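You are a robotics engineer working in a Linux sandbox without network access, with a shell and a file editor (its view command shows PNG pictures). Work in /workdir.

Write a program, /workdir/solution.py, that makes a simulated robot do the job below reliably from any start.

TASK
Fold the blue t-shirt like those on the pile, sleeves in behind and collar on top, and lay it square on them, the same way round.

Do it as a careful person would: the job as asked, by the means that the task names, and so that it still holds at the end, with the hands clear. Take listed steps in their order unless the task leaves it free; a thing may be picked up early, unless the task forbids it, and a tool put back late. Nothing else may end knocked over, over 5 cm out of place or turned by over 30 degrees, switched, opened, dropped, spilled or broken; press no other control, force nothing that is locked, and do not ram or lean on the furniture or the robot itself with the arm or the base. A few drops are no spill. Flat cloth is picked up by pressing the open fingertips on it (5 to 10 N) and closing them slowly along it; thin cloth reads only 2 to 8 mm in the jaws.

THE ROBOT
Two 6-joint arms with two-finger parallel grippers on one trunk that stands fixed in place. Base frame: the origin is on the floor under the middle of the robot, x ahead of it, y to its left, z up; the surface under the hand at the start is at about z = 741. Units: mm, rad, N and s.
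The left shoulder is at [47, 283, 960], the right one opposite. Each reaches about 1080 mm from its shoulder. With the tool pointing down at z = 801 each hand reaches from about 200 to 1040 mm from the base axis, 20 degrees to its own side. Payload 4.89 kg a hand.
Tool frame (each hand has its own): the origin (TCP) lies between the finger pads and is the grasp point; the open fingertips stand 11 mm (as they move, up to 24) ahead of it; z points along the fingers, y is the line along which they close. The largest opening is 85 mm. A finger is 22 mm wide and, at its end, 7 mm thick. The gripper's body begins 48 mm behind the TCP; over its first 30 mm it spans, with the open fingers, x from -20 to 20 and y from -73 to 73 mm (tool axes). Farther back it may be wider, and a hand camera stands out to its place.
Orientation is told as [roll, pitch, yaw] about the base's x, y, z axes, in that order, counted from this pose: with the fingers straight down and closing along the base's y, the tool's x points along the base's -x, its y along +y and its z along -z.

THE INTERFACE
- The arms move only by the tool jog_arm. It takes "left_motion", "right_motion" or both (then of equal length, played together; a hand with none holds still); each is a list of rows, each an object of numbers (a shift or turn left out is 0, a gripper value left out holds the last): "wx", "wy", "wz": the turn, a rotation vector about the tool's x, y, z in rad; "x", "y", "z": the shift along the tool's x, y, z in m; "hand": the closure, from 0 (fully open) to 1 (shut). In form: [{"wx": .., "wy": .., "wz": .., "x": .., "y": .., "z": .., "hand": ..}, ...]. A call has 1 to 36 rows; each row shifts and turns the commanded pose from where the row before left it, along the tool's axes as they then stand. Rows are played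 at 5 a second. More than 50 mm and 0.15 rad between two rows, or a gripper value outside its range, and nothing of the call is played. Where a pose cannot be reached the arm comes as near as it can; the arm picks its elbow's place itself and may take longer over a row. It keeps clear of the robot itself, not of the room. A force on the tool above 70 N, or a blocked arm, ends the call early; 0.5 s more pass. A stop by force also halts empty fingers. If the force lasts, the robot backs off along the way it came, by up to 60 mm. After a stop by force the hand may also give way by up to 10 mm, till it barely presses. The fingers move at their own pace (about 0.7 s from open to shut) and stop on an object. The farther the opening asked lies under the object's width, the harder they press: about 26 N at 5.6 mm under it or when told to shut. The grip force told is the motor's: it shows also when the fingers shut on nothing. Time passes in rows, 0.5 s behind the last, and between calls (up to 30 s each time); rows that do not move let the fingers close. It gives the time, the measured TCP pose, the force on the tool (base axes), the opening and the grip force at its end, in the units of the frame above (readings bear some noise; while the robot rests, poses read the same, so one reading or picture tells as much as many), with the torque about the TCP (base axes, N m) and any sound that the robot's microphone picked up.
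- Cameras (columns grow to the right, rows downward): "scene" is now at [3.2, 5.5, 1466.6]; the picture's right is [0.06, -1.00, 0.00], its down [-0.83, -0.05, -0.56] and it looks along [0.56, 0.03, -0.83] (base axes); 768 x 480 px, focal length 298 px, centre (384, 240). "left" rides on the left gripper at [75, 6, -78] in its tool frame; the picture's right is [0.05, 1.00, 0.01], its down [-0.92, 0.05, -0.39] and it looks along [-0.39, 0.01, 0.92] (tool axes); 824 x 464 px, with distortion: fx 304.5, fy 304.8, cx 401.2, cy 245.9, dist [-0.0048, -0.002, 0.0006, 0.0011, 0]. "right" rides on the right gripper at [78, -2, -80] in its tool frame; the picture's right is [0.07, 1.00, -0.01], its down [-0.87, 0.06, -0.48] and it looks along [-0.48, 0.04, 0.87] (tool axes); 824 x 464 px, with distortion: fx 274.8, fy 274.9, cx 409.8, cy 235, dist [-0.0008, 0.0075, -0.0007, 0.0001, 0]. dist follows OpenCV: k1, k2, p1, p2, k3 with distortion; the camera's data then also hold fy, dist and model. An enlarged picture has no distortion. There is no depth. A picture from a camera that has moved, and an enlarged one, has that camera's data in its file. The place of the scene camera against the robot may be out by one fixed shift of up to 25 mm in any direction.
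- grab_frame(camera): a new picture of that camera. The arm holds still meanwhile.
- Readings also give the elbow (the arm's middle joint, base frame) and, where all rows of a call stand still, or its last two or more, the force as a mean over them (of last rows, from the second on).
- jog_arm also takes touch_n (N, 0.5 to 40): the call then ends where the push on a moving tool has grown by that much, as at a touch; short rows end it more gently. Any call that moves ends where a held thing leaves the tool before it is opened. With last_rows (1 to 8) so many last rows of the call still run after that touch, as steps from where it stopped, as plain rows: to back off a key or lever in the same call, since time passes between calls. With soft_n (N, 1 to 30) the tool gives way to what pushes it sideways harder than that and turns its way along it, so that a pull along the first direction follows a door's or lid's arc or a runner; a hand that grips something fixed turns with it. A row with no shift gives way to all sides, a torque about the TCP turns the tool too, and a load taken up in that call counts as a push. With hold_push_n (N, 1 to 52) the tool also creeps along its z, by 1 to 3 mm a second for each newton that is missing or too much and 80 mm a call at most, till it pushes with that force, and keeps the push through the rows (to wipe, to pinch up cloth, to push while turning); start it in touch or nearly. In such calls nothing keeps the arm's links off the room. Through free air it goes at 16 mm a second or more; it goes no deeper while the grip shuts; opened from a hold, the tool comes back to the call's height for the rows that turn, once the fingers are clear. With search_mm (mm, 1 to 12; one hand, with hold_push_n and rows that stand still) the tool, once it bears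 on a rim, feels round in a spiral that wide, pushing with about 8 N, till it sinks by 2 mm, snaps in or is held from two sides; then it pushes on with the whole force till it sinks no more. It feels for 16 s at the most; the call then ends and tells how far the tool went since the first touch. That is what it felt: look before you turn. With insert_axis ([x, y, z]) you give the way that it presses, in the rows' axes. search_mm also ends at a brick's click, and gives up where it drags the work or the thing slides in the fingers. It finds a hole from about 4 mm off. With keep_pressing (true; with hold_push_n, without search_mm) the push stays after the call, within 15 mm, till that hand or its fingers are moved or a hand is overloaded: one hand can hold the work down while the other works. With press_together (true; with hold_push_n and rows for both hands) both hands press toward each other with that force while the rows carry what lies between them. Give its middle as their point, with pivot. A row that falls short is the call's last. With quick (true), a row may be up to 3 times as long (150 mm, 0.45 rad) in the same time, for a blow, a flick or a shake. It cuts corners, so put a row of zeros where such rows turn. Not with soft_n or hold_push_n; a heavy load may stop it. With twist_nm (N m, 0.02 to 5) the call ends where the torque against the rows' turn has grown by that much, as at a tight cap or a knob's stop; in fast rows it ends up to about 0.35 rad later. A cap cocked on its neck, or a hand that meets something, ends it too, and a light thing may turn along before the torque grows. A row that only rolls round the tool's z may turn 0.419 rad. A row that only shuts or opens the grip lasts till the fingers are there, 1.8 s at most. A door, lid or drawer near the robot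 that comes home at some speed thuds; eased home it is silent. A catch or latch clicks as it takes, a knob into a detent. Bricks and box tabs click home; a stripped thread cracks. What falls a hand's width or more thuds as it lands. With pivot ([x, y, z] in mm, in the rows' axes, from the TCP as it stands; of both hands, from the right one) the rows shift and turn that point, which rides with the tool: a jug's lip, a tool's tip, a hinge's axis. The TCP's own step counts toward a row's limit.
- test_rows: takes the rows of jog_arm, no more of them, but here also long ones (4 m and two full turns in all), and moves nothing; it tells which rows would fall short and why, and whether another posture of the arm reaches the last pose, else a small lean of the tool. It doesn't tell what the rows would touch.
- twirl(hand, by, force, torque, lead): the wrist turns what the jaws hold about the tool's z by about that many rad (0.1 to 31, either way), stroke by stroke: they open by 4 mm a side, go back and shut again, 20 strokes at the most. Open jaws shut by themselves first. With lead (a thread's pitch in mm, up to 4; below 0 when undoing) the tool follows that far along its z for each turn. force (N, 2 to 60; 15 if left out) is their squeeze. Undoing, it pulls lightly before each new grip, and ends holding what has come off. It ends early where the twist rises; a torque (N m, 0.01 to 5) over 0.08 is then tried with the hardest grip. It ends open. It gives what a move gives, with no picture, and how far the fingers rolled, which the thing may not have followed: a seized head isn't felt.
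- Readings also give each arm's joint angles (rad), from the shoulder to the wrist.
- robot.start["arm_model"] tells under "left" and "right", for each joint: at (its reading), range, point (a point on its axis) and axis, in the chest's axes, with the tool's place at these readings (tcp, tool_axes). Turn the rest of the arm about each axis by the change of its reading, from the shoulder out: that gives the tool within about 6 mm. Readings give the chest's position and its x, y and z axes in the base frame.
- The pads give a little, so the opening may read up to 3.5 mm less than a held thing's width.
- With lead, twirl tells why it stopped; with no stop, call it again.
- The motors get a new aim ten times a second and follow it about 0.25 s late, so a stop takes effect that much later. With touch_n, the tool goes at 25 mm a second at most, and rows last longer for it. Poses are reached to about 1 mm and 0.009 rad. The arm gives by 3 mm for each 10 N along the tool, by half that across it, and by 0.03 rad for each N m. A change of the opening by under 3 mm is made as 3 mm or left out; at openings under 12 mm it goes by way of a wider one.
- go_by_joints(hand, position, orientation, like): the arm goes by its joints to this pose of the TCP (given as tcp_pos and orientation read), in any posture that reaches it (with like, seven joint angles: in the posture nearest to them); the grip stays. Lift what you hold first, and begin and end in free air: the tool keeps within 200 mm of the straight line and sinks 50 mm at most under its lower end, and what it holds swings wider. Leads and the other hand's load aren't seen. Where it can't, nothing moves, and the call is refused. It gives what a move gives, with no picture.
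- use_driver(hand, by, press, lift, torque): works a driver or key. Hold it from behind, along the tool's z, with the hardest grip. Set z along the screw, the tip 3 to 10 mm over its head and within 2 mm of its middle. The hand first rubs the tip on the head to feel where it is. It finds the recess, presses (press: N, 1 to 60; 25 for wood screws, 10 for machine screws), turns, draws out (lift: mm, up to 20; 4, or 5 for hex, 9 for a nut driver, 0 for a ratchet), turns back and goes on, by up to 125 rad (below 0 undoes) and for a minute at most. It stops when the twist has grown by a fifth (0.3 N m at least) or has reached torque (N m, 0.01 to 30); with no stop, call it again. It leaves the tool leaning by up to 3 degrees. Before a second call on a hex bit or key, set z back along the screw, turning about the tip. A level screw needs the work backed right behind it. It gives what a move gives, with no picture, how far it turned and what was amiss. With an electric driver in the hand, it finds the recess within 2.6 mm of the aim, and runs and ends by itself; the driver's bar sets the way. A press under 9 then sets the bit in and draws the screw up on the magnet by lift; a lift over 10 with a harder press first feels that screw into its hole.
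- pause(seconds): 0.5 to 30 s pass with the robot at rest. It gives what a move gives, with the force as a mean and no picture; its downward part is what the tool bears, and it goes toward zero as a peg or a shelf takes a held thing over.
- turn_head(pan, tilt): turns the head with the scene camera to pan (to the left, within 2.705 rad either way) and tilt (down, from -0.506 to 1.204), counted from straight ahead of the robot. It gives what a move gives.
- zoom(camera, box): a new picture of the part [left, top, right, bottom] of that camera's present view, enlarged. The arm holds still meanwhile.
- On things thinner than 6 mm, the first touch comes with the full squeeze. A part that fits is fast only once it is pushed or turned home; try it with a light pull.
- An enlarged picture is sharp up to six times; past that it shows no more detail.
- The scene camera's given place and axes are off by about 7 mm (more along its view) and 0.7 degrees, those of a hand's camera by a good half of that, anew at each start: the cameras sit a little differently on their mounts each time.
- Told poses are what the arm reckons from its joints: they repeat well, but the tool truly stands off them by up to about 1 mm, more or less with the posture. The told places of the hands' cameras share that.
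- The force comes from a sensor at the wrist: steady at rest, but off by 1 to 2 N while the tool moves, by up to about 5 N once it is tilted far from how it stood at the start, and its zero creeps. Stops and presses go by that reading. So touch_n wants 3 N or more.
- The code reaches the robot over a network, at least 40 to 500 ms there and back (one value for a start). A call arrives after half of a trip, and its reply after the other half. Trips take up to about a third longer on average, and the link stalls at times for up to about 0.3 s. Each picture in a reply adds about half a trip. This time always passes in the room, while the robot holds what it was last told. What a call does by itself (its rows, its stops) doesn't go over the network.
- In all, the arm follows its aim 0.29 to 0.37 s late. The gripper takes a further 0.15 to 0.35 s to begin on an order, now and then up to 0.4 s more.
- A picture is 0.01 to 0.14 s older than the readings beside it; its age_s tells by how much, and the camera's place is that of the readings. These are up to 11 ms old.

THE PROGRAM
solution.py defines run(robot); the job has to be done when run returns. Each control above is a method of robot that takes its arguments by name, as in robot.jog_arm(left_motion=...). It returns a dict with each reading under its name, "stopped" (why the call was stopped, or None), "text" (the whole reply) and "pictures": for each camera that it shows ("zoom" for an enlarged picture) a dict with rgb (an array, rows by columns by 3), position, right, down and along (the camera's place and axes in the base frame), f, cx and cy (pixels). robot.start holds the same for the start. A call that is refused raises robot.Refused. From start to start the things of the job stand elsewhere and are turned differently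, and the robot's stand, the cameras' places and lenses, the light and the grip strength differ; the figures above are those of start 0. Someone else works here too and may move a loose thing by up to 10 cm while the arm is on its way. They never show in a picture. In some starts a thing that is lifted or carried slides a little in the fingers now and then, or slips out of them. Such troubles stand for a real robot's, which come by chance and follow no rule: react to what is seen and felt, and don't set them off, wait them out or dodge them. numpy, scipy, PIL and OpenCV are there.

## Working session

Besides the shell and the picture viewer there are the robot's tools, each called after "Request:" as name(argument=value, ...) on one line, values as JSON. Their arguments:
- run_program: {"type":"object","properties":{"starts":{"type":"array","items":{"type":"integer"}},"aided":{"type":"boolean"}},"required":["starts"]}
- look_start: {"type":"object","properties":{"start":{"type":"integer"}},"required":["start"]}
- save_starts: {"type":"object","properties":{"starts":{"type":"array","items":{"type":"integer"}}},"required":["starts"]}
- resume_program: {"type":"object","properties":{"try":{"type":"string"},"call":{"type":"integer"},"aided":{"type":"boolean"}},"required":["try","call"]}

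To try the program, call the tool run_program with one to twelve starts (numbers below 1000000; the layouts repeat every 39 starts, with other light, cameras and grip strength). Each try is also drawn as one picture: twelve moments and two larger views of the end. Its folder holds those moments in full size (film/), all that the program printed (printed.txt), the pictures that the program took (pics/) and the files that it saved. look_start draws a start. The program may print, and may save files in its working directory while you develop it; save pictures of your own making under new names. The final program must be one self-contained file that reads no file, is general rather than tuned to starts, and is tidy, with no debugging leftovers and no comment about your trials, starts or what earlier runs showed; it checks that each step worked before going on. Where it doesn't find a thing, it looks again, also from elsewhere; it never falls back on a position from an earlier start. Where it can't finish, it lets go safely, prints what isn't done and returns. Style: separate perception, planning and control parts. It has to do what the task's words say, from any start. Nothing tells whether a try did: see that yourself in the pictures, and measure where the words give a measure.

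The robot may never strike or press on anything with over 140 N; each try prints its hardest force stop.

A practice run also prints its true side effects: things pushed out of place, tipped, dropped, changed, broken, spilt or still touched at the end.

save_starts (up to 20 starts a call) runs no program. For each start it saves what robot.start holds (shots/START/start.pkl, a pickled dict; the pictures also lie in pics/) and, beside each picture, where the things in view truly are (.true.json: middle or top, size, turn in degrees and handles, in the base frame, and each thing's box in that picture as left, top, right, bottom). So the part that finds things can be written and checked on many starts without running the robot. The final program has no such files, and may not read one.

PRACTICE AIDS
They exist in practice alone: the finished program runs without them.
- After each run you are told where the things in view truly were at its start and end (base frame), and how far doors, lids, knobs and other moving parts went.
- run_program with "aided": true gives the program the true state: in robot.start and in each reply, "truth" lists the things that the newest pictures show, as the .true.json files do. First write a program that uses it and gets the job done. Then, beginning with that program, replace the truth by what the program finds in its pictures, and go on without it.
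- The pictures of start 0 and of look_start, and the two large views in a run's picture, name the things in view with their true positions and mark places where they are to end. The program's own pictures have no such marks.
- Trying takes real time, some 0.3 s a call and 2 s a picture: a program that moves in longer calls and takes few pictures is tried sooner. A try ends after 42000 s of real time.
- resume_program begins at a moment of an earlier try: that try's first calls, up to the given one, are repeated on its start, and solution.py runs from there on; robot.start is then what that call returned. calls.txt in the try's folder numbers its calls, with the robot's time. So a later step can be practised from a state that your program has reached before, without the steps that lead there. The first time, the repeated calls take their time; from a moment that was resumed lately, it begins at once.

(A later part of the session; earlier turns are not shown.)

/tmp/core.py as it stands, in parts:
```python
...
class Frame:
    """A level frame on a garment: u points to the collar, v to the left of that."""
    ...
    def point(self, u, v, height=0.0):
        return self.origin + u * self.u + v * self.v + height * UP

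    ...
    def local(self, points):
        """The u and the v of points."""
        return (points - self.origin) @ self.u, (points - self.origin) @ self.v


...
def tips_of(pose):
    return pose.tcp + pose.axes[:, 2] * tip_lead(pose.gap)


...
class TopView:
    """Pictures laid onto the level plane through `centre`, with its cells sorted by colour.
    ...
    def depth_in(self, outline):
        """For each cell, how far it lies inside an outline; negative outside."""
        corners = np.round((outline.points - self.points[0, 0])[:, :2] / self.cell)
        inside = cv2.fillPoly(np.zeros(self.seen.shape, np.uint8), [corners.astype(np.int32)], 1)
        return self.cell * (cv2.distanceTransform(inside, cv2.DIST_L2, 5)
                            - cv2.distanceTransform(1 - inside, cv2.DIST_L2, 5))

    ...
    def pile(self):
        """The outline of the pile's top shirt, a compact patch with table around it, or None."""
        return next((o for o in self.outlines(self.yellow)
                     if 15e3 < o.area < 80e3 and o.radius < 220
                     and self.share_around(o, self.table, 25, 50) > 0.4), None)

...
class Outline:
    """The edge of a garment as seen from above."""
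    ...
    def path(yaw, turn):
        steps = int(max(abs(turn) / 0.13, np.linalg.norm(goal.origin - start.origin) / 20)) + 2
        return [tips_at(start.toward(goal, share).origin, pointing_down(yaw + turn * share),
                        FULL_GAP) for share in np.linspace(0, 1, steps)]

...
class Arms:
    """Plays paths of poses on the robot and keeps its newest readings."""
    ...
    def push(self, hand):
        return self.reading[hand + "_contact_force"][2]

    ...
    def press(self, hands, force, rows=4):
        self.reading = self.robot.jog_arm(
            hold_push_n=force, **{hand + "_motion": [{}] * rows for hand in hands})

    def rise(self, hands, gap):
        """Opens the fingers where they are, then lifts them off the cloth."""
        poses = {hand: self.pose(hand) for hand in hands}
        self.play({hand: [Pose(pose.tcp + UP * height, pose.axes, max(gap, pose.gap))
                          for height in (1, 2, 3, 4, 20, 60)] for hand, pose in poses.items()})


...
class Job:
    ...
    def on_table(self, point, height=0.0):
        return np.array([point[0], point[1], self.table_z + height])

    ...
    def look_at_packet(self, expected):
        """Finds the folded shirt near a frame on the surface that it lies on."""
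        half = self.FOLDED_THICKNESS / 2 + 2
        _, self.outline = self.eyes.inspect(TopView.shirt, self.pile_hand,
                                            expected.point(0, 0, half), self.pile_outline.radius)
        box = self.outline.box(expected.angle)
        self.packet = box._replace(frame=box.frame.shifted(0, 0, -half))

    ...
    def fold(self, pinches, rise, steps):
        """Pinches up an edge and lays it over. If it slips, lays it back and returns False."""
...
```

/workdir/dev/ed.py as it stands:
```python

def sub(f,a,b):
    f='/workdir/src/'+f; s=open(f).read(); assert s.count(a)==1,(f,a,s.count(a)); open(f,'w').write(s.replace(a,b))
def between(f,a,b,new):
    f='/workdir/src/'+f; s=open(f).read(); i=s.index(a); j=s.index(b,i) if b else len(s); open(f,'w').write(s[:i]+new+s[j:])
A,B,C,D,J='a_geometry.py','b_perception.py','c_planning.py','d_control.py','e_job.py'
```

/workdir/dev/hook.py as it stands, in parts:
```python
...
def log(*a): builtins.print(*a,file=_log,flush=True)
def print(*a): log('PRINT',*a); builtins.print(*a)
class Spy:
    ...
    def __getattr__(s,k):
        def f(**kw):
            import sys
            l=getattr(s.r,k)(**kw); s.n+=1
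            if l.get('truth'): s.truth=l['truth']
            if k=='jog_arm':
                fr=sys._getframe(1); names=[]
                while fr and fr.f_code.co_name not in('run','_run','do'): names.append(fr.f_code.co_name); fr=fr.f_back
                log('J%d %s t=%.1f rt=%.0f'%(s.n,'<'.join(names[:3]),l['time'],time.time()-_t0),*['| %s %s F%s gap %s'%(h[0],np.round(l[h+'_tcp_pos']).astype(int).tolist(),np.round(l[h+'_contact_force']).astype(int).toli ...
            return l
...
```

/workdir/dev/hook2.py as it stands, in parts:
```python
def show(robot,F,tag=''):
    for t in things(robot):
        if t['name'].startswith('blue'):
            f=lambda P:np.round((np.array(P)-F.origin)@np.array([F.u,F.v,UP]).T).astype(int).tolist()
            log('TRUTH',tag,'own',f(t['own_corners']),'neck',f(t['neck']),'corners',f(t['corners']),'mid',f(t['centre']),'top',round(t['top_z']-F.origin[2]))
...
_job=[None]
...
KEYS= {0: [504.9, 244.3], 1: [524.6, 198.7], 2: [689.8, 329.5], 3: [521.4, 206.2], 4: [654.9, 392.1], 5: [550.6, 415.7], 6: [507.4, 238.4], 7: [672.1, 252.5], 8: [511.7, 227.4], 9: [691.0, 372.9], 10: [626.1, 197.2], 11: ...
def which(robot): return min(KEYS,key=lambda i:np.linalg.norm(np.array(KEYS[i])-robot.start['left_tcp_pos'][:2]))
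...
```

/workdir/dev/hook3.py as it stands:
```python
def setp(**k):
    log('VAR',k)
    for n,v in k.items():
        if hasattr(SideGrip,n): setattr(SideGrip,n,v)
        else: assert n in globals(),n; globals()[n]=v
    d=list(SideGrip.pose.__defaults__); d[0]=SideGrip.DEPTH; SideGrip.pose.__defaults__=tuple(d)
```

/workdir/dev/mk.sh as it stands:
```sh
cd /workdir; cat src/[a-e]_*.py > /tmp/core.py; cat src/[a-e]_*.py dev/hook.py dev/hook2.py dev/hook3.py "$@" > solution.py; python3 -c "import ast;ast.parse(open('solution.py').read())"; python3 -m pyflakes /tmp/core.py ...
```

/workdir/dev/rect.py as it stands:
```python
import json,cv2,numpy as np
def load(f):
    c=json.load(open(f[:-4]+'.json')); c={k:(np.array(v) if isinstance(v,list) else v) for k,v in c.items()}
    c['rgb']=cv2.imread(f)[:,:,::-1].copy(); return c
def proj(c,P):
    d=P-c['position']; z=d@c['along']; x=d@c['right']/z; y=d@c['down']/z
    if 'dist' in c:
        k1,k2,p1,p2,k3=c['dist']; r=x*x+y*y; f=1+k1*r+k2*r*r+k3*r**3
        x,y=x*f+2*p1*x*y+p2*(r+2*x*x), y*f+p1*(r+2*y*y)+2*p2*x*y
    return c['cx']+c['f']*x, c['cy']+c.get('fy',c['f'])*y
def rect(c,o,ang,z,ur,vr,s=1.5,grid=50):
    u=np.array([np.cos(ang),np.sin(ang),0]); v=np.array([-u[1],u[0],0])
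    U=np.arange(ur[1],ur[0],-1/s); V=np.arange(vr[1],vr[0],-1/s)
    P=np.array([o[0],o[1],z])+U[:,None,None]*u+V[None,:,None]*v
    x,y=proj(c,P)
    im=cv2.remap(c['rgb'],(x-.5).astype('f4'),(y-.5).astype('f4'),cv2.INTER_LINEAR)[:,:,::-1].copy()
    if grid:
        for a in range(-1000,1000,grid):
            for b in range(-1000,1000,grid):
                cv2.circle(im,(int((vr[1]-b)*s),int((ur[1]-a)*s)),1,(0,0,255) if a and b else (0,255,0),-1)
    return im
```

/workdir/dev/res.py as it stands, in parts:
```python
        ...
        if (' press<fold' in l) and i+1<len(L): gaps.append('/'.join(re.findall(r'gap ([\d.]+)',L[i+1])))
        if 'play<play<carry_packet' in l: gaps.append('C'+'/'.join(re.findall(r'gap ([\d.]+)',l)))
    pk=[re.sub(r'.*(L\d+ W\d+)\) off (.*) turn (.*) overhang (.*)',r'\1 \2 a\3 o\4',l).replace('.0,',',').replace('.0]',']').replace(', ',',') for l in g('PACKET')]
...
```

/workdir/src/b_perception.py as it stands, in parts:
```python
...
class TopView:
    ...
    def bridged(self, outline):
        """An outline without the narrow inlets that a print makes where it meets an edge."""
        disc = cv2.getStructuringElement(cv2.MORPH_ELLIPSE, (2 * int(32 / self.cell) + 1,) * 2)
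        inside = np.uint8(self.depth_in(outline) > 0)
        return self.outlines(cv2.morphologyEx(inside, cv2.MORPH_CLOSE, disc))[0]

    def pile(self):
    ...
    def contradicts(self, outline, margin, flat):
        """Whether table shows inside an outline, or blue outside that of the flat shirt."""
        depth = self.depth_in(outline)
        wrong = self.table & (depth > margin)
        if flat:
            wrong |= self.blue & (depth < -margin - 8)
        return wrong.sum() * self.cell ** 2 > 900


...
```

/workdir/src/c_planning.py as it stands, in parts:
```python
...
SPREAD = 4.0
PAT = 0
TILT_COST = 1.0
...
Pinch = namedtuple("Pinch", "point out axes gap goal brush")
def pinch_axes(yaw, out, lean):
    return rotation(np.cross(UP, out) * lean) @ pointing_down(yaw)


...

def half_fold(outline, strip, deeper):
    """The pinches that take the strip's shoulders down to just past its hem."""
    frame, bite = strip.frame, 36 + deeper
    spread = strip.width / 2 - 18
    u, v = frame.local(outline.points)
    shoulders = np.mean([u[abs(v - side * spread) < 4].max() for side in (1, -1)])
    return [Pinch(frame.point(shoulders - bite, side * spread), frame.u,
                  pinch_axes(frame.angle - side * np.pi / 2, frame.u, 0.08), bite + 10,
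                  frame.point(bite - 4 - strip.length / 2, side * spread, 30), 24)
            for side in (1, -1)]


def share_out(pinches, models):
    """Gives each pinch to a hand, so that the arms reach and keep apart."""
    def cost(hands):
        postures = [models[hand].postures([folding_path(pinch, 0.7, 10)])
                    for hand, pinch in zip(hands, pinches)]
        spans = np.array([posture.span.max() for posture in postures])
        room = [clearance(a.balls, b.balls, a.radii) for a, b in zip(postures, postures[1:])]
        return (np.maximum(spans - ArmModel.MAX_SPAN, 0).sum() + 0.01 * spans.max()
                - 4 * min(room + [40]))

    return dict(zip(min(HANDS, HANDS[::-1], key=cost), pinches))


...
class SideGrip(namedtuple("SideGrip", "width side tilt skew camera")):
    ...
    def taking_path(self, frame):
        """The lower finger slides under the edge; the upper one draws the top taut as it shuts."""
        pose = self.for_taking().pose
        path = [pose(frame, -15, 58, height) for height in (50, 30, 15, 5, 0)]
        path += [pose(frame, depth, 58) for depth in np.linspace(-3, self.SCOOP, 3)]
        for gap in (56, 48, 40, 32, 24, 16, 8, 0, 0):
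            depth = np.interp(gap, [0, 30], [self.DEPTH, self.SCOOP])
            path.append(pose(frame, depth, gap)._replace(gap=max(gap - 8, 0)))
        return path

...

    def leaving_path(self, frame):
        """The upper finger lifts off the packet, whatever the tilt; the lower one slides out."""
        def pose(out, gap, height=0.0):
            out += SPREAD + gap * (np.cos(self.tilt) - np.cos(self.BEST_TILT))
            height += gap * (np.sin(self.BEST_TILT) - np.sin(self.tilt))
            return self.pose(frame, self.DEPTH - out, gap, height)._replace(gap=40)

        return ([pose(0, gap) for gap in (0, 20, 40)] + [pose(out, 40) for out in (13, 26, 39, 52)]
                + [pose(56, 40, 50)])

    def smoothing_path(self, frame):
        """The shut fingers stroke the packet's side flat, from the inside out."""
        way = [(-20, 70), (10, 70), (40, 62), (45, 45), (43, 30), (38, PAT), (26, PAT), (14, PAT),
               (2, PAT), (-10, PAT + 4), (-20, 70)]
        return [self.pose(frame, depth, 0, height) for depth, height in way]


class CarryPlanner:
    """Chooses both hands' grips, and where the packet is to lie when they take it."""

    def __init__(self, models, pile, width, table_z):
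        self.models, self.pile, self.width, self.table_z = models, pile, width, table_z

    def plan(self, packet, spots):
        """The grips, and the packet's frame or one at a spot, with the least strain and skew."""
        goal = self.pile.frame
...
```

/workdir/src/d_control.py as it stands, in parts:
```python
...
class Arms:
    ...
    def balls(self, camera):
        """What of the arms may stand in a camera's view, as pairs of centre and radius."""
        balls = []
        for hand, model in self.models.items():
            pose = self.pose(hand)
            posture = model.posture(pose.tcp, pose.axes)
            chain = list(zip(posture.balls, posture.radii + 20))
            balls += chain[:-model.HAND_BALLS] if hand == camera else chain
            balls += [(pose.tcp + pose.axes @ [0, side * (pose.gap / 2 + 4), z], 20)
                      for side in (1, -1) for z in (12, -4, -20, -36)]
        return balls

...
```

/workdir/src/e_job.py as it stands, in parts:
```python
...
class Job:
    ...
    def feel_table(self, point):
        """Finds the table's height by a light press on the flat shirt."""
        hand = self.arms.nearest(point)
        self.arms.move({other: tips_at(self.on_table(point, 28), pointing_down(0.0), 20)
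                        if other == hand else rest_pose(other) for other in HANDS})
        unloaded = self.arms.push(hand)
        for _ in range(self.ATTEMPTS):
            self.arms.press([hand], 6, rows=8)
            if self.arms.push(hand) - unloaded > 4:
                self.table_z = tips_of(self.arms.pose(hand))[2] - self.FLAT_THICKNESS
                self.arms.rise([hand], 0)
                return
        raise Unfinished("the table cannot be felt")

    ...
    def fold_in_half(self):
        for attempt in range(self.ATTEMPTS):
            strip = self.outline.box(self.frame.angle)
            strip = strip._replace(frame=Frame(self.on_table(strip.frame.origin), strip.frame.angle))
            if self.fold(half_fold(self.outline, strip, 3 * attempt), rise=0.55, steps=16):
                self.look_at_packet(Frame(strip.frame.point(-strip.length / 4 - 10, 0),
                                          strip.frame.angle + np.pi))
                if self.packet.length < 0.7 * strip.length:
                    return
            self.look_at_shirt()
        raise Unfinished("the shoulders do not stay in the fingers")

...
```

View /tmp/m.png

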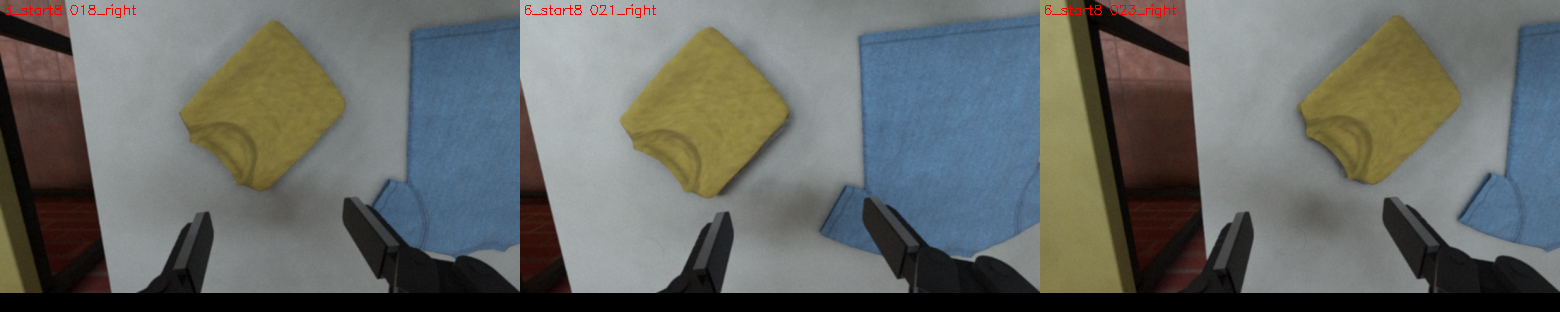

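```bash
cd /workdir; cat > /tmp/t.py <<'E'
import sys,glob,re; sys.path[:0]=['/tmp','/workdir/dev']
from core import *
from rect import load
ims=[]
for s,n in ((4,83),(6,75),(14,74),(16,60),(53,75),(55,33)):
    d='/workdir/runs/016_start%d/'%s
    calls=[l.split() for l in open(d+'calls.txt') if l[0].isdigit()]; k=sum(1 for c in calls if c[-1]=='grab_frame' and int(c[0])<=n)
    fs=[f for f in sorted(glob.glob(d+'pics/*.png')) if '/000_' not in f]; f=fs[k-1]
    L=open(d+'log.txt').read().split('MOVED %d'%n)[0]; m=re.findall(r'PACKET box\((\S+) (\S+) z(\S+) a(\S+) L(\S+) W(\d+)',L)
    x,y,z,a,l,w=map(float,m[-1]) if m else (540,-80,722,0,430,250)
    F=Frame([x,y,z+12],np.radians(a)); O=Outline(np.array([F.point(i*l/2,j*w/2) for i,j in ((1,1),(1,-1),(-1,-1),(-1,1))]))
    p=load(f); V=TopView([(p,[])],O.centre,O.radius+80); im=np.zeros((480,480,3),np.uint8); im[V.seen]=60; im[V.table]=200; im[V.blue]=(200,80,0); im[V.table&(V.depth_in(O)>15)]=(0,0,255); im[abs(V.depth_in(O))<1.5]=(0,255,0)
    ims.append(np.hstack([cv2.resize(p['rgb'][:,:,::-1],(400,225)),cv2.resize(im,(225,225))]))
cv2.imwrite('/tmp/m.png',np.vstack([np.hstack(ims[:3]),np.hstack(ims[3:])]))
E
python3 /tmp/t.py
```

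```text
(no output)
```

View /tmp/m.png

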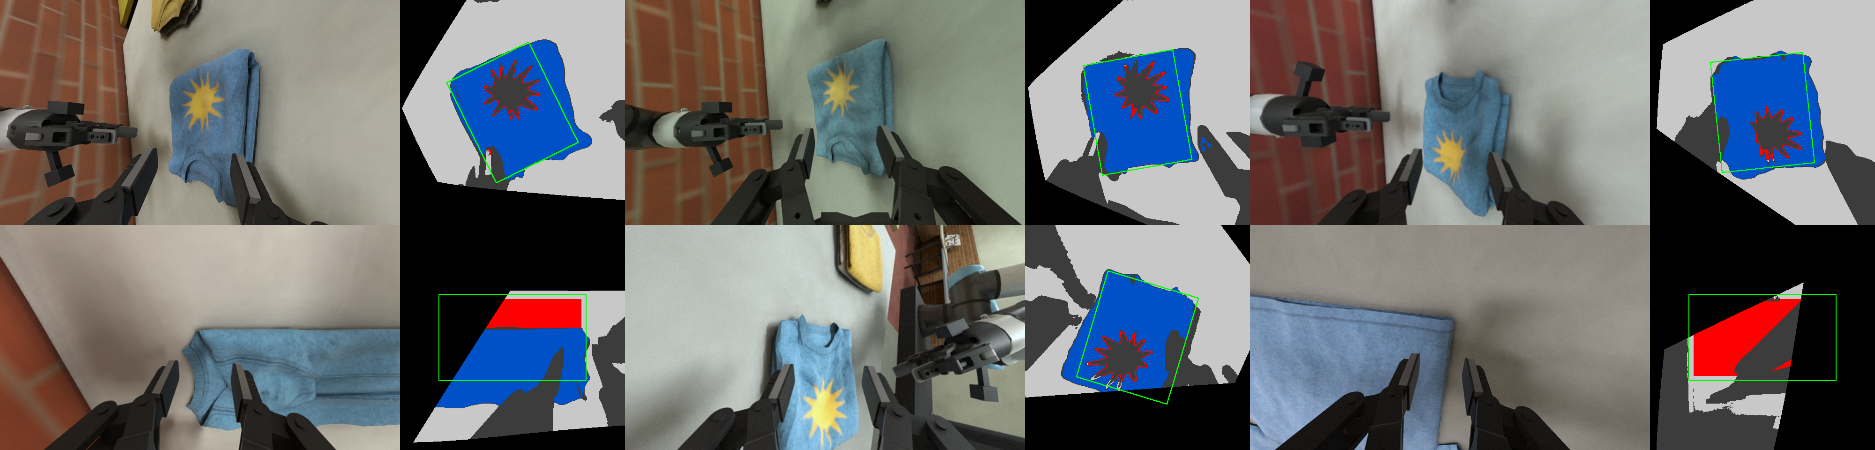

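```bash
cd /workdir; python3 - <<'E'
import sys; sys.path.insert(0,'/workdir/dev')
from ed import *
sub(D,'''            balls += [(pose.tcp + pose.axes @ [0, side * (pose.gap / 2 + 4), z], 20)
                      for side in (1, -1) for z in (12, -4, -20, -36)]
''','')
sub(B,'''        return wrong.sum() * self.cell ** 2 > 900
''','''        broad = cv2.morphologyEx(np.uint8(wrong), cv2.MORPH_OPEN, self.disc(5))
        return broad.sum() * self.cell ** 2 > 700
''')
sub(B,'''        disc = cv2.getStructuringElement(cv2.MORPH_ELLIPSE, (2 * int(32 / self.cell) + 1,) * 2)
''','')
sub(B,"cv2.MORPH_CLOSE, disc))[0]\n",'''cv2.MORPH_CLOSE, self.disc(32)))[0]

    def disc(self, radius):
        return cv2.getStructuringElement(cv2.MORPH_ELLIPSE, (2 * int(radius / self.cell) + 1,) * 2)
''')
between(J,"        unloaded = self.arms.push(hand)","                self.arms.rise([hand], 0)",'''        unloaded = self.arms.push(hand)
        for _ in range(2 * self.ATTEMPTS):
            before = self.arms.pose(hand).tcp[2]
            self.arms.press([hand], 7)
            if self.arms.push(hand) - unloaded > 3 and before - self.arms.pose(hand).tcp[2] < 3:
                self.table_z = tips_of(self.arms.pose(hand))[2] - self.FLAT_THICKNESS
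''')
between(C,"def half_fold(","def share_out(",'''def half_fold(outline, frame, deeper):
    """The pinches that take the strip's shoulders down to just past its hem."""
    u, v = frame.local(outline.points)

    def middle(station):
        sides = v[abs(u - station) < 10]
        return (sides.max() + sides.min()) / 2, np.ptp(sides)

    (hem, _), (neck, width) = middle(u.min() + 35), middle(u.max() - 55)
    bite, spread = 36 + deeper, width / 2 - 18
    shoulders = np.mean([u[abs(v - neck - side * spread) < 4].max() for side in (1, -1)])
    return [Pinch(frame.point(shoulders - bite, neck + side * spread), frame.u,
                  pinch_axes(frame.angle - side * np.pi / 2, frame.u, 0.08), bite + 10,
                  frame.point(u.min() + bite + 2, hem + side * spread, 30), 24)
            for side in (1, -1)]


''')
sub(J,'''            strip = strip._replace(frame=Frame(self.on_table(strip.frame.origin), strip.frame.angle))
            if self.fold(half_fold(self.outline, strip, 3 * attempt), rise=0.55, steps=16):
                self.look_at_packet(Frame(strip.frame.point(-strip.length / 4 - 10, 0),
                                          strip.frame.angle + np.pi))
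''','''            frame = Frame(self.on_table(strip.frame.origin), strip.frame.angle)
            if self.fold(half_fold(self.outline, frame, 3 * attempt), rise=0.55, steps=16):
                self.look_at_packet(Frame(frame.point(-0.3 * strip.length, 0), frame.angle + np.pi))
''')
sub(C,"for gap in (56, 48, 40, 32, 24, 16, 8, 0, 0):","for gap in (56, 48, 41, 35, 30, 26, 22, 18, 14, 10, 5, 0, 0):")
sub(C,"gap=max(gap - 8, 0)","gap=max(gap - 5, 0)")
between(C,"    def leaving_path(","class CarryPlanner",'''    def leaving_path(self, frame):
        """The lower finger slides out as the jaws open, so that the upper one drags nothing."""
        def pose(gap, height=0.0):
            return self.pose(frame, self.DEPTH - SPREAD - gap * np.cos(self.tilt), gap, height)

        widest = min((self.DEPTH + 14) / np.cos(self.tilt), 70)
        path = [pose(gap)._replace(gap=min(gap + 12, widest)) for gap in np.linspace(0, widest, 8)]
        return path + [pose(widest, height) for height in (15, 60)]

    def smoothing_path(self, frame):
        """The shut fingers pat the packet's side flat."""
        return [self.pose(frame, depth, 0, height) for depth, height in
                ((-10, 85), (20, 85), (20, 60), (20, 40), (20, PAT + 6), (20, PAT), (20, PAT), (20, 40), (20, 85))]


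''')
sub(J,'''        if PAT:
''','''        if PAT:
''')
E
cat >> dev/hook3.py <<'E'
_play2=Arms.play
def play2(self,paths):
    import sys
    ok=_play2(self,paths); fr=sys._getframe(1); names=[]
    while fr: names.append(fr.f_code.co_name); fr=fr.f_back
    if 'carry_packet' in names:
        j=_job[0]; self.robot.grab_frame(camera='right'); mid=(self.pose('left').tcp+self.pose('right').tcp)/2
        show(self.robot,min((j.packet.frame,j.pile.frame),key=lambda f:np.linalg.norm(f.origin-mid)),'stage')
    return ok
Arms.play=play2
E
cat > dev/stage.py <<'E'
import sys,glob,re,numpy as np
print('per stage: neck v/hem v/fold v, collar-end width, fold u..collar u, mid z/top')
for d in sorted(glob.glob('/workdir/runs/%s_start*'%sys.argv[1]),key=lambda d:int(d.split('start')[1])):
    L=[l for l in open(d+'/log.txt').read().splitlines() if l.startswith('TRUTH')]
    i=[k for k,l in enumerate(L) if l.startswith('TRUTH stage')]
    if not i: continue
    o=[]
    for l in L[i[0]-1:i[-1]+1]:
        m=re.match(r'TRUTH \w+ own (.*) neck (.*) corners (.*) mid (.*) top (.*)',l); own,neck,c,mid,top=[np.array(eval(x)) for x in m.groups()]; c=c[np.argsort(c[:,0])]
        if mid[2]>70: continue
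        o.append('%d/%d/%d w%d %d..%d z%d/%d'%(neck[1],own[:2,1].mean(),c[:2,1].mean(),np.ptp(c[2:,1]),c[:2,0].mean(),c[2:,0].mean(),mid[2],top))
    print(d.split('start')[1],' | '.join(o))
E
python3 - <<'E'
s=open('/workdir/dev/res.py').read()
s=s.replace("if 'play<play<carry_packet' in l: gaps","if 'play<play<play2' in l and i>1 and 'TRUTH stage' in ''.join(L[i+1:i+3]) and 'TRUTH stage' not in L[i-1]: gaps")
s=s.replace("    ev=[","    pl=re.sub(r'\\[1\\d\\d[.\\d]*,','[',pl)\n    ev=[")
open('/workdir/dev/res.py','w').write(s)
s=open('/workdir/dev/hook.py').read()
s=s.replace("'<'.join(names[:3])","'<'.join(names[:4])")
open('/workdir/dev/hook.py','w').write(s)
E
cat > dev/v1.py <<'E'
def variant(robot):
    i=which(robot); base=np.linalg.norm(np.array(KEYS[i])-robot.start['left_tcp_pos'][:2])<.5
    setp(PAT=14,TILT_COST=1.5 if base else 3)
E
bash dev/mk.sh dev/v1.py
```

```text
(no output)
```

Request:
run_program(starts=[12,14,17,16,6,51,53,56,55,4,13,8], aided=true)

```text
start 12: the program ran to its end; ended at 225 s after 112 calls; force stops 0; side effects: none; picture: runs/017_start12/film.png
truly, at the start (base frame, mm): blue t-shirt middle [644.0, 50.0, 733.0], its own corners (two of the hem, then the upper outer ends) [[541.0, -216.0, 733.0], [359.0, 62.0, 733.0], [602.0, 324.0, 734.0], [878.0, -99.0, 734.0]], the middle of its top edge [813.0, 161.0, 733.0], 100% lying open; folded t-shirt middle [530.0, -430.0, 761.0]; folded t-shirt middle [538.0, -433.0, 741.0]
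truly, at the end (base frame, mm): blue t-shirt middle [530.0, -414.0, 783.0], its own corners (two of the hem, then the upper outer ends) [[584.0, -482.0, 779.0], [541.0, -492.0, 781.0], [602.0, -421.0, 792.0], [476.0, -472.0, 789.0]], the middle of its top edge [578.0, -517.0, 773.0], 25% lying open; folded t-shirt middle [530.0, -431.0, 759.0]; folded t-shirt middle [538.0, -433.0, 740.0]
The blue t-shirt lies folded on the pile.

start 14: the program ran to its end; ended at 177 s after 96 calls; force stops 0; side effects: none; picture: runs/017_start14/film.png
truly, at the start (base frame, mm): blue t-shirt middle [655.0, -29.0, 743.0], its own corners (two of the hem, then the upper outer ends) [[437.0, -214.0, 742.0], [410.0, 118.0, 743.0], [749.0, 231.0, 743.0], [789.0, -272.0, 743.0]], the middle of its top edge [857.0, -13.0, 742.0], 100% lying open; folded t-shirt middle [530.0, -409.0, 770.0]; folded t-shirt middle [537.0, -412.0, 750.0]
truly, at the end (base frame, mm): blue t-shirt middle [535.0, -392.0, 792.0], its own corners (two of the hem, then the upper outer ends) [[575.0, -470.0, 794.0], [543.0, -485.0, 793.0], [611.0, -397.0, 798.0], [485.0, -431.0, 787.0]], the middle of its top edge [566.0, -496.0, 782.0], 25% lying open; folded t-shirt middle [530.0, -410.0, 769.0]; folded t-shirt middle [538.0, -413.0, 750.0]
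The blue t-shirt lies folded on the pile.

start 17: the program ran to its end; ended at 161 s after 96 calls; force stops 0; side effects: none; picture: runs/017_start17/film.png
truly, at the start (base frame, mm): blue t-shirt middle [633.0, -53.0, 750.0], its own corners (two of the hem, then the upper outer ends) [[439.0, -263.0, 749.0], [372.0, 63.0, 749.0], [694.0, 217.0, 750.0], [796.0, -277.0, 750.0]], the middle of its top edge [831.0, -12.0, 749.0], 100% lying open; folded t-shirt middle [533.0, -489.0, 777.0]; folded t-shirt middle [541.0, -493.0, 757.0]
truly, at the end (base frame, mm): blue t-shirt middle [526.0, -476.0, 800.0], its own corners (two of the hem, then the upper outer ends) [[577.0, -513.0, 782.0], [536.0, -568.0, 796.0], [593.0, -475.0, 810.0], [518.0, -486.0, 788.0]], the middle of its top edge [554.0, -560.0, 788.0], 23% lying open; folded t-shirt middle [533.0, -490.0, 775.0]; folded t-shirt middle [541.0, -493.0, 757.0]
The blue t-shirt lies folded on the pile.

start 16: the program ran to its end; ended at 149 s after 98 calls; force stops 0; side effects: none; picture: runs/017_start16/film.png
truly, at the start (base frame, mm): blue t-shirt middle [551.0, -19.0, 732.0], its own corners (two of the hem, then the upper outer ends) [[317.0, -183.0, 732.0], [321.0, 150.0, 732.0], [668.0, 232.0, 733.0], [662.0, -272.0, 733.0]], the middle of its top edge [753.0, -21.0, 732.0], 100% lying open; folded t-shirt middle [416.0, -444.0, 760.0]; folded t-shirt middle [413.0, -437.0, 740.0]
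truly, at the end (base frame, mm): blue t-shirt middle [408.0, -453.0, 783.0], its own corners (two of the hem, then the upper outer ends) [[425.0, -367.0, 783.0], [466.0, -387.0, 778.0], [367.0, -406.0, 791.0], [470.0, -448.0, 782.0]], the middle of its top edge [449.0, -356.0, 772.0], 25% lying open; folded t-shirt middle [416.0, -444.0, 759.0]; folded t-shirt middle [413.0, -436.0, 740.0]
The blue t-shirt lies folded on the pile.

start 6: the program ran to its end; ended at 184 s after 109 calls; force stops 0; side effects: none; picture: runs/017_start6/film.png
truly, at the start (base frame, mm): blue t-shirt middle [655.0, 67.0, 739.0], its own corners (two of the hem, then the upper outer ends) [[408.0, -77.0, 739.0], [440.0, 255.0, 739.0], [793.0, 307.0, 740.0], [745.0, -195.0, 740.0]], the middle of its top edge [857.0, 48.0, 739.0], 100% lying open; folded t-shirt middle [496.0, -348.0, 767.0]; folded t-shirt middle [491.0, -341.0, 747.0]
truly, at the end (base frame, mm): blue t-shirt middle [501.0, -360.0, 788.0], its own corners (two of the hem, then the upper outer ends) [[496.0, -276.0, 787.0], [528.0, -278.0, 790.0], [445.0, -324.0, 798.0], [564.0, -341.0, 791.0]], the middle of its top edge [530.0, -266.0, 779.0], 24% lying open; folded t-shirt middle [496.0, -347.0, 766.0]; folded t-shirt middle [491.0, -341.0, 747.0]
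The blue t-shirt lies folded on the pile.

start 51: the program ran to its end; ended at 149 s after 87 calls; force stops 0; side effects: none; picture: runs/017_start51/film.png
truly, at the start (base frame, mm): blue t-shirt middle [644.0, 50.0, 733.0], its own corners (two of the hem, then the upper outer ends) [[541.0, -216.0, 733.0], [359.0, 62.0, 733.0], [602.0, 324.0, 734.0], [878.0, -98.0, 734.0]], the middle of its top edge [813.0, 161.0, 733.0], 100% lying open; folded t-shirt middle [530.0, -430.0, 761.0]; folded t-shirt middle [538.0, -433.0, 741.0]
truly, at the end (base frame, mm): blue t-shirt middle [521.0, -409.0, 783.0], its own corners (two of the hem, then the upper outer ends) [[573.0, -473.0, 775.0], [521.0, -488.0, 780.0], [589.0, -424.0, 793.0], [495.0, -430.0, 776.0]], the middle of its top edge [564.0, -509.0, 773.0], 25% lying open; folded t-shirt middle [530.0, -431.0, 759.0]; folded t-shirt middle [538.0, -434.0, 740.0]
The blue t-shirt lies folded on the pile.

start 53: the program ran to its end; ended at 143 s after 97 calls; force stops 0; side effects: none; picture: runs/017_start53/film.png
truly, at the start (base frame, mm): blue t-shirt middle [655.0, -29.0, 743.0], its own corners (two of the hem, then the upper outer ends) [[437.0, -214.0, 742.0], [410.0, 118.0, 743.0], [749.0, 231.0, 743.0], [789.0, -272.0, 743.0]], the middle of its top edge [857.0, -13.0, 742.0], 100% lying open; folded t-shirt middle [530.0, -409.0, 770.0]; folded t-shirt middle [537.0, -412.0, 750.0]
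truly, at the end (base frame, mm): blue t-shirt middle [533.0, -394.0, 792.0], its own corners (two of the hem, then the upper outer ends) [[588.0, -468.0, 790.0], [532.0, -487.0, 790.0], [595.0, -403.0, 801.0], [495.0, -440.0, 788.0]], the middle of its top edge [571.0, -499.0, 782.0], 27% lying open; folded t-shirt middle [530.0, -410.0, 769.0]; folded t-shirt middle [538.0, -413.0, 750.0]
The blue t-shirt lies folded on the pile.

start 56: the program ran to its end; ended at 170 s after 98 calls; force stops 0; side effects: none; picture: runs/017_start56/film.png
truly, at the start (base frame, mm): blue t-shirt middle [633.0, -53.0, 750.0], its own corners (two of the hem, then the upper outer ends) [[439.0, -263.0, 749.0], [372.0, 63.0, 749.0], [694.0, 217.0, 750.0], [796.0, -277.0, 750.0]], the middle of its top edge [831.0, -12.0, 749.0], 100% lying open; folded t-shirt middle [533.0, -489.0, 777.0]; folded t-shirt middle [541.0, -493.0, 757.0]
truly, at the end (base frame, mm): blue t-shirt middle [536.0, -471.0, 800.0], its own corners (two of the hem, then the upper outer ends) [[584.0, -545.0, 801.0], [551.0, -562.0, 801.0], [609.0, -471.0, 809.0], [493.0, -519.0, 801.0]], the middle of its top edge [574.0, -578.0, 789.0], 25% lying open; folded t-shirt middle [533.0, -490.0, 776.0]; folded t-shirt middle [541.0, -493.0, 757.0]
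The blue t-shirt lies folded on the pile.

start 55: the program ran to its end; ended at 162 s after 101 calls; force stops 0; side effects: none; picture: runs/017_start55/film.png
truly, at the start (base frame, mm): blue t-shirt middle [551.0, -19.0, 732.0], its own corners (two of the hem, then the upper outer ends) [[317.0, -183.0, 732.0], [321.0, 150.0, 732.0], [668.0, 232.0, 733.0], [662.0, -272.0, 733.0]], the middle of its top edge [753.0, -21.0, 732.0], 100% lying open; folded t-shirt middle [416.0, -444.0, 760.0]; folded t-shirt middle [413.0, -437.0, 740.0]
truly, at the end (base frame, mm): blue t-shirt middle [406.0, -453.0, 782.0], its own corners (two of the hem, then the upper outer ends) [[424.0, -366.0, 784.0], [463.0, -383.0, 781.0], [365.0, -403.0, 792.0], [476.0, -440.0, 777.0]], the middle of its top edge [443.0, -350.0, 772.0], 26% lying open; folded t-shirt middle [416.0, -444.0, 759.0]; folded t-shirt middle [413.0, -436.0, 740.0]
The blue t-shirt lies folded on the pile.

start 4: the program ran to its end; ended at 144 s after 97 calls; force stops 0; side effects: none; picture: runs/017_start4/film.png
truly, at the start (base frame, mm): blue t-shirt middle [541.0, 160.0, 738.0], its own corners (two of the hem, then the upper outer ends) [[371.0, -69.0, 738.0], [271.0, 249.0, 738.0], [576.0, 434.0, 738.0], [720.0, -47.0, 737.0]], the middle of its top edge [735.0, 219.0, 737.0], 100% lying open; folded t-shirt middle [452.0, -364.0, 766.0]; folded t-shirt middle [450.0, -356.0, 746.0]
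truly, at the end (base frame, mm): blue t-shirt middle [446.0, -374.0, 790.0], its own corners (two of the hem, then the upper outer ends) [[477.0, -283.0, 788.0], [510.0, -305.0, 792.0], [404.0, -320.0, 796.0], [509.0, -380.0, 794.0]], the middle of its top edge [500.0, -282.0, 783.0], 25% lying open; folded t-shirt middle [452.0, -364.0, 765.0]; folded t-shirt middle [450.0, -356.0, 745.0]
The blue t-shirt lies folded on the pile.

start 13: the program ran to its end; ended at 161 s after 98 calls; force stops 0; side effects: none; picture: runs/017_start13/film.png
truly, at the start (base frame, mm): blue t-shirt middle [573.0, -57.0, 737.0], its own corners (two of the hem, then the upper outer ends) [[382.0, -269.0, 736.0], [312.0, 56.0, 737.0], [632.0, 214.0, 737.0], [739.0, -279.0, 737.0]], the middle of its top edge [771.0, -14.0, 736.0], 100% lying open; folded t-shirt middle [400.0, -441.0, 764.0]; folded t-shirt middle [402.0, -433.0, 745.0]
truly, at the end (base frame, mm): blue t-shirt middle [391.0, -445.0, 789.0], its own corners (two of the hem, then the upper outer ends) [[458.0, -385.0, 782.0], [477.0, -428.0, 782.0], [379.0, -372.0, 801.0], [444.0, -483.0, 788.0]], the middle of its top edge [481.0, -393.0, 776.0], 24% lying open; folded t-shirt middle [400.0, -441.0, 764.0]; folded t-shirt middle [403.0, -433.0, 744.0]
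The blue t-shirt lies folded on the pile.

start 8: the program ran to its end; ended at 160 s after 97 calls; force stops 0; side effects: none; picture: runs/017_start8/film.png
truly, at the start (base frame, mm): blue t-shirt middle [574.0, -53.0, 743.0], its own corners (two of the hem, then the upper outer ends) [[349.0, -228.0, 743.0], [336.0, 104.0, 743.0], [679.0, 204.0, 744.0], [699.0, -300.0, 744.0]], the middle of its top edge [777.0, -45.0, 743.0], 100% lying open; folded t-shirt middle [460.0, -479.0, 771.0]; folded t-shirt middle [468.0, -480.0, 751.0]
truly, at the end (base frame, mm): blue t-shirt middle [444.0, -471.0, 798.0], its own corners (two of the hem, then the upper outer ends) [[524.0, -510.0, 786.0], [485.0, -557.0, 786.0], [509.0, -447.0, 810.0], [408.0, -536.0, 797.0]], the middle of its top edge [513.0, -553.0, 783.0], 25% lying open; folded t-shirt middle [460.0, -480.0, 770.0]; folded t-shirt middle [468.0, -480.0, 751.0]
The blue t-shirt lies folded on the pile.
```

```bash
cd /workdir; python3 dev/res.py 017 | sed 's/{.*}//'; python3 dev/stage.py 017
```

```text
4  2.5/1.9 2.5/2.8 5.6/3.1 C58.0/58.3 [[1,0.8,-0.4,-1],[-1,0.8,0,1]] | L217 W181 [1,-5] a1.4 o7 | L213 W189 [-1,-2] a1.4 o11 n3 top 35,34,38 EDGE 9
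6  2.3/2.9 2.9/2.3 6.8/7.2 C58.3/58.3 [[1,0.8,-0.5,1],[-1,0.65,0.1,-1]] | L209 W176 [-8,-5] a1.1 o8 | L202 W177 [-4,-10] a0.2 o11 n4 top 34,33,33,36 EDGE 11
8  2.1/2.4 2.4/2.4 6.3/3.5 C58.1/58.1 [[1,0.8,0.2,-1],[-1,0.8,0,-1]] | L220 W172 [-12,-2] a-0.2 o6 | L189 W183 [2,-10] a-0.9 o16 n3 top 38,38,42 EDGE 14 SHORT right 8.9 0.01  SHORT left 154.7 0.01  SHORT right 157.1 0.02 
12  1.5/2.1 0.0/2.1 1.5/2.4 3.6/2.7 C57.9/58.5 [[-1,0.8,0.5,1],[1,0.65,0.2,-1]] | L223 W172 [-3,-2] a1.0 o5 | L220 W176 [-3,4] a-0.7 o8 n3 top 35,33,41 EDGE 9
13  2.1/2.5 2.1/2.9 4.4/3.6 C58.0/58.3 [[1,0.8,-0.5,1],[-1,0.8,0,1]] | L218 W177 [-7,3] a0.1 o5 | L199 W173 [0,0] a2.1 o8 n3 top 37,38,40 EDGE 9
14  1.9/3.0 1.9/3.0 7.8/3.7 C58.5/58.1 [[-1,0.8,0.4,-1],[1,0.5,0.2,-1]] | L218 W178 [-3,3] a1.7 o6 | L214 W183 [-4,10] a-1.1 o11 n3 top 40,39,39 EDGE 13
16  1.9/1.9 4.6/1.9 6.1/4.6 C58.1/58.1 [[1,0.65,-0.7,-1],[-1,0.8,-0.3,-1]] | L214 W178 [-3,-4] a0.9 o5 | L209 W182 [-3,1] a-0.2 o9 n3 top 39,39,42 EDGE 6
17  2.9/3.2 2.9/2.9 6.5/5.9 C58.0/58.3 [[-1,0.65,0.7,1],[1,0.8,0.4,1]] | L213 W172 [3,-1] a2.6 o8 | L200 W165 [-9,-0] a3.7 o9 n3 top 42,42,43 EDGE 21
51  3.3/2.2 1.9/3.3 5.2/6.3 C58.1/58.5 [[-1,0.8,0.5,1],[1,0.8,0.5,1]] | L219 W182 [7,-4] a2.9 o9 | L212 W185 [-14,-2] a-0.4 o15 n2 top 36,42 EDGE 15
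53  2.1/2.1 2.3/2.1 5.2/3.1 C58.5/58.5 [[1,0.65,0.6,1],[-1,0.8,-0.4,-1]] | L217 W188 [-6,-5] a-0.1 o8 | L218 W192 [-4,7] a-1.0 o7 n3 top 36,35,40 EDGE 14
55  2.1/2.1 2.1/1.5 2.7/3.3 C58.5/57.9 [[1,0.65,-0.7,-1],[-1,0.8,-0.3,-1]] | L219 W178 [-8,-2] a-0.6 o9 | L219 W185 [-2,6] a-0.7 o8 n3 top 38,36,41 EDGE 9 MOVED 29
56  2.0/2.0 2.0/1.6 3.6/3.2 C58.4/58.4 [[-1,0.65,0.7,1],[1,0.8,0.4,1]] | L217 W178 [-7,0] a0.9 o7 | L216 W182 [-5,8] a0.4 o5 n3 top 38,37,42 EDGE 9
per stage: neck v/hem v/fold v, collar-end width, fold u..collar u, mid z/top
4 -5/-7/0 w171 -101..96 z13/34 | -5/-7/0 w171 -101..96 z13/34 | -5/-8/-1 w169 -97..93 z12/39 | -6/-7/-3 w169 -97..92 z15/47 | -2/-3/-2 w167 -100..93 z15/42 | -3/-4/-2 w168 -100..94 z15/38 | -132/-131/-118 w168 -448..-255 z54/77
6 -12/-3/-3 w165 -100..98 z11/33 | -12/-3/-3 w165 -100..98 z11/33 | -18/-7/-5 w159 -93..94 z11/38 | -19/-4/-8 w155 -93..91 z14/47 | -20/-5/-10 w157 -94..92 z14/40 | -20/-5/-10 w156 -95..93 z13/36 | -14/1/2 w157 -462..-273 z50/73
8 6/0/3 w170 -100..95 z12/38 | 6/0/3 w170 -100..95 z12/38 | 0/-5/0 w161 -95..98 z11/40 | -7/-2/-5 w164 -100..87 z19/46 | -8/-2/-5 w163 -99..88 z18/42 | -352/-347/-359 w162 85..273 z56/80
12 4/1/4 w155 -110..105 z12/33 | 4/1/4 w155 -110..105 z12/33 | 12/6/7 w156 -101..101 z12/42 | 14/9/10 w157 -105..96 z15/52 | 8/6/8 w158 -109..98 z15/46 | 8/6/8 w159 -109..99 z15/41 | 156/130/2 w108 289..436 z51/77
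13 1/-5/0 w161 -104..100 z12/38 | 1/-5/0 w161 -104..100 z12/38 | 3/-2/0 w165 -98..95 z12/39 | 1/-3/-3 w165 -97..89 z15/44 | 6/0/-2 w164 -99..91 z16/44 | 6/0/-2 w164 -99..92 z15/40 | -98/-102/-86 w163 -459..-269 z54/79
14 -5/-2/4 w166 -98..96 z13/39 | -5/-2/4 w166 -98..96 z13/39 | 3/4/4 w166 -94..93 z12/42 | 2/4/11 w163 -95..90 z16/54 | 5/4/13 w165 -100..91 z16/50 | 5/4/13 w163 -101..93 z15/39 | 225/210/82 w108 268..401 z51/75
16 -7/-5/-1 w162 -100..100 z12/39 | -7/-5/-1 w162 -100..100 z12/39 | -6/-3/0 w164 -95..97 z12/39 | -3/-5/1 w161 -95..95 z17/45 | 0/-4/2 w164 -97..96 z18/44 | 1/-4/2 w164 -97..96 z17/42 | -88/-91/-77 w165 -455..-261 z53/78
17 3/-3/4 w161 -99..100 z13/42 | 3/-3/4 w161 -99..100 z13/42 | -13/-6/-2 w139 -92..95 z13/42 | -11/2/-5 w146 -94..91 z14/44 | -7/2/-3 w153 -98..90 z16/44 | -7/2/-3 w154 -98..90 z16/43 | 31/32/-42 w137 269..436 z53/80
51 1/-5/1 w163 -104..104 z13/36 | 1/-5/1 w163 -104..104 z13/36 | -5/-8/0 w162 -97..99 z12/37 | 1/-5/-2 w167 -102..87 z16/43 | -3/-7/-2 w173 -106..88 z18/45 | -3/-7/-2 w171 -106..89 z17/42 | 431/397/341 w205 113..285 z51/76
53 8/5/5 w172 -101..103 z12/35 | 8/5/5 w172 -101..103 z12/35 | 8/7/7 w175 -96..98 z13/44 | 8/7/10 w173 -99..95 z15/52 | 13/9/11 w174 -103..96 z16/47 | 12/8/12 w173 -104..97 z15/40 | -117/-122/-129 w173 245..446 z52/77
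55 6/-6/-1 w173 -104..100 z11/36 | 6/-6/-1 w173 -104..100 z11/36 | 11/1/4 w174 -96..94 z12/42 | 11/1/6 w171 -99..92 z17/53 | 10/0/5 w172 -103..95 z18/48 | 9/0/5 w172 -103..96 z18/41 | -76/-85/-70 w172 -462..-263 z51/74
56 -4/0/6 w159 -97..101 z13/37 | -4/0/6 w159 -97..101 z13/37 | 2/5/7 w158 -90..99 z13/41 | 2/4/8 w156 -96..96 z17/49 | 6/8/10 w154 -100..95 z18/46 | 5/7/10 w154 -100..96 z17/42 | 85/76/-6 w135 320..493 z52/77
```

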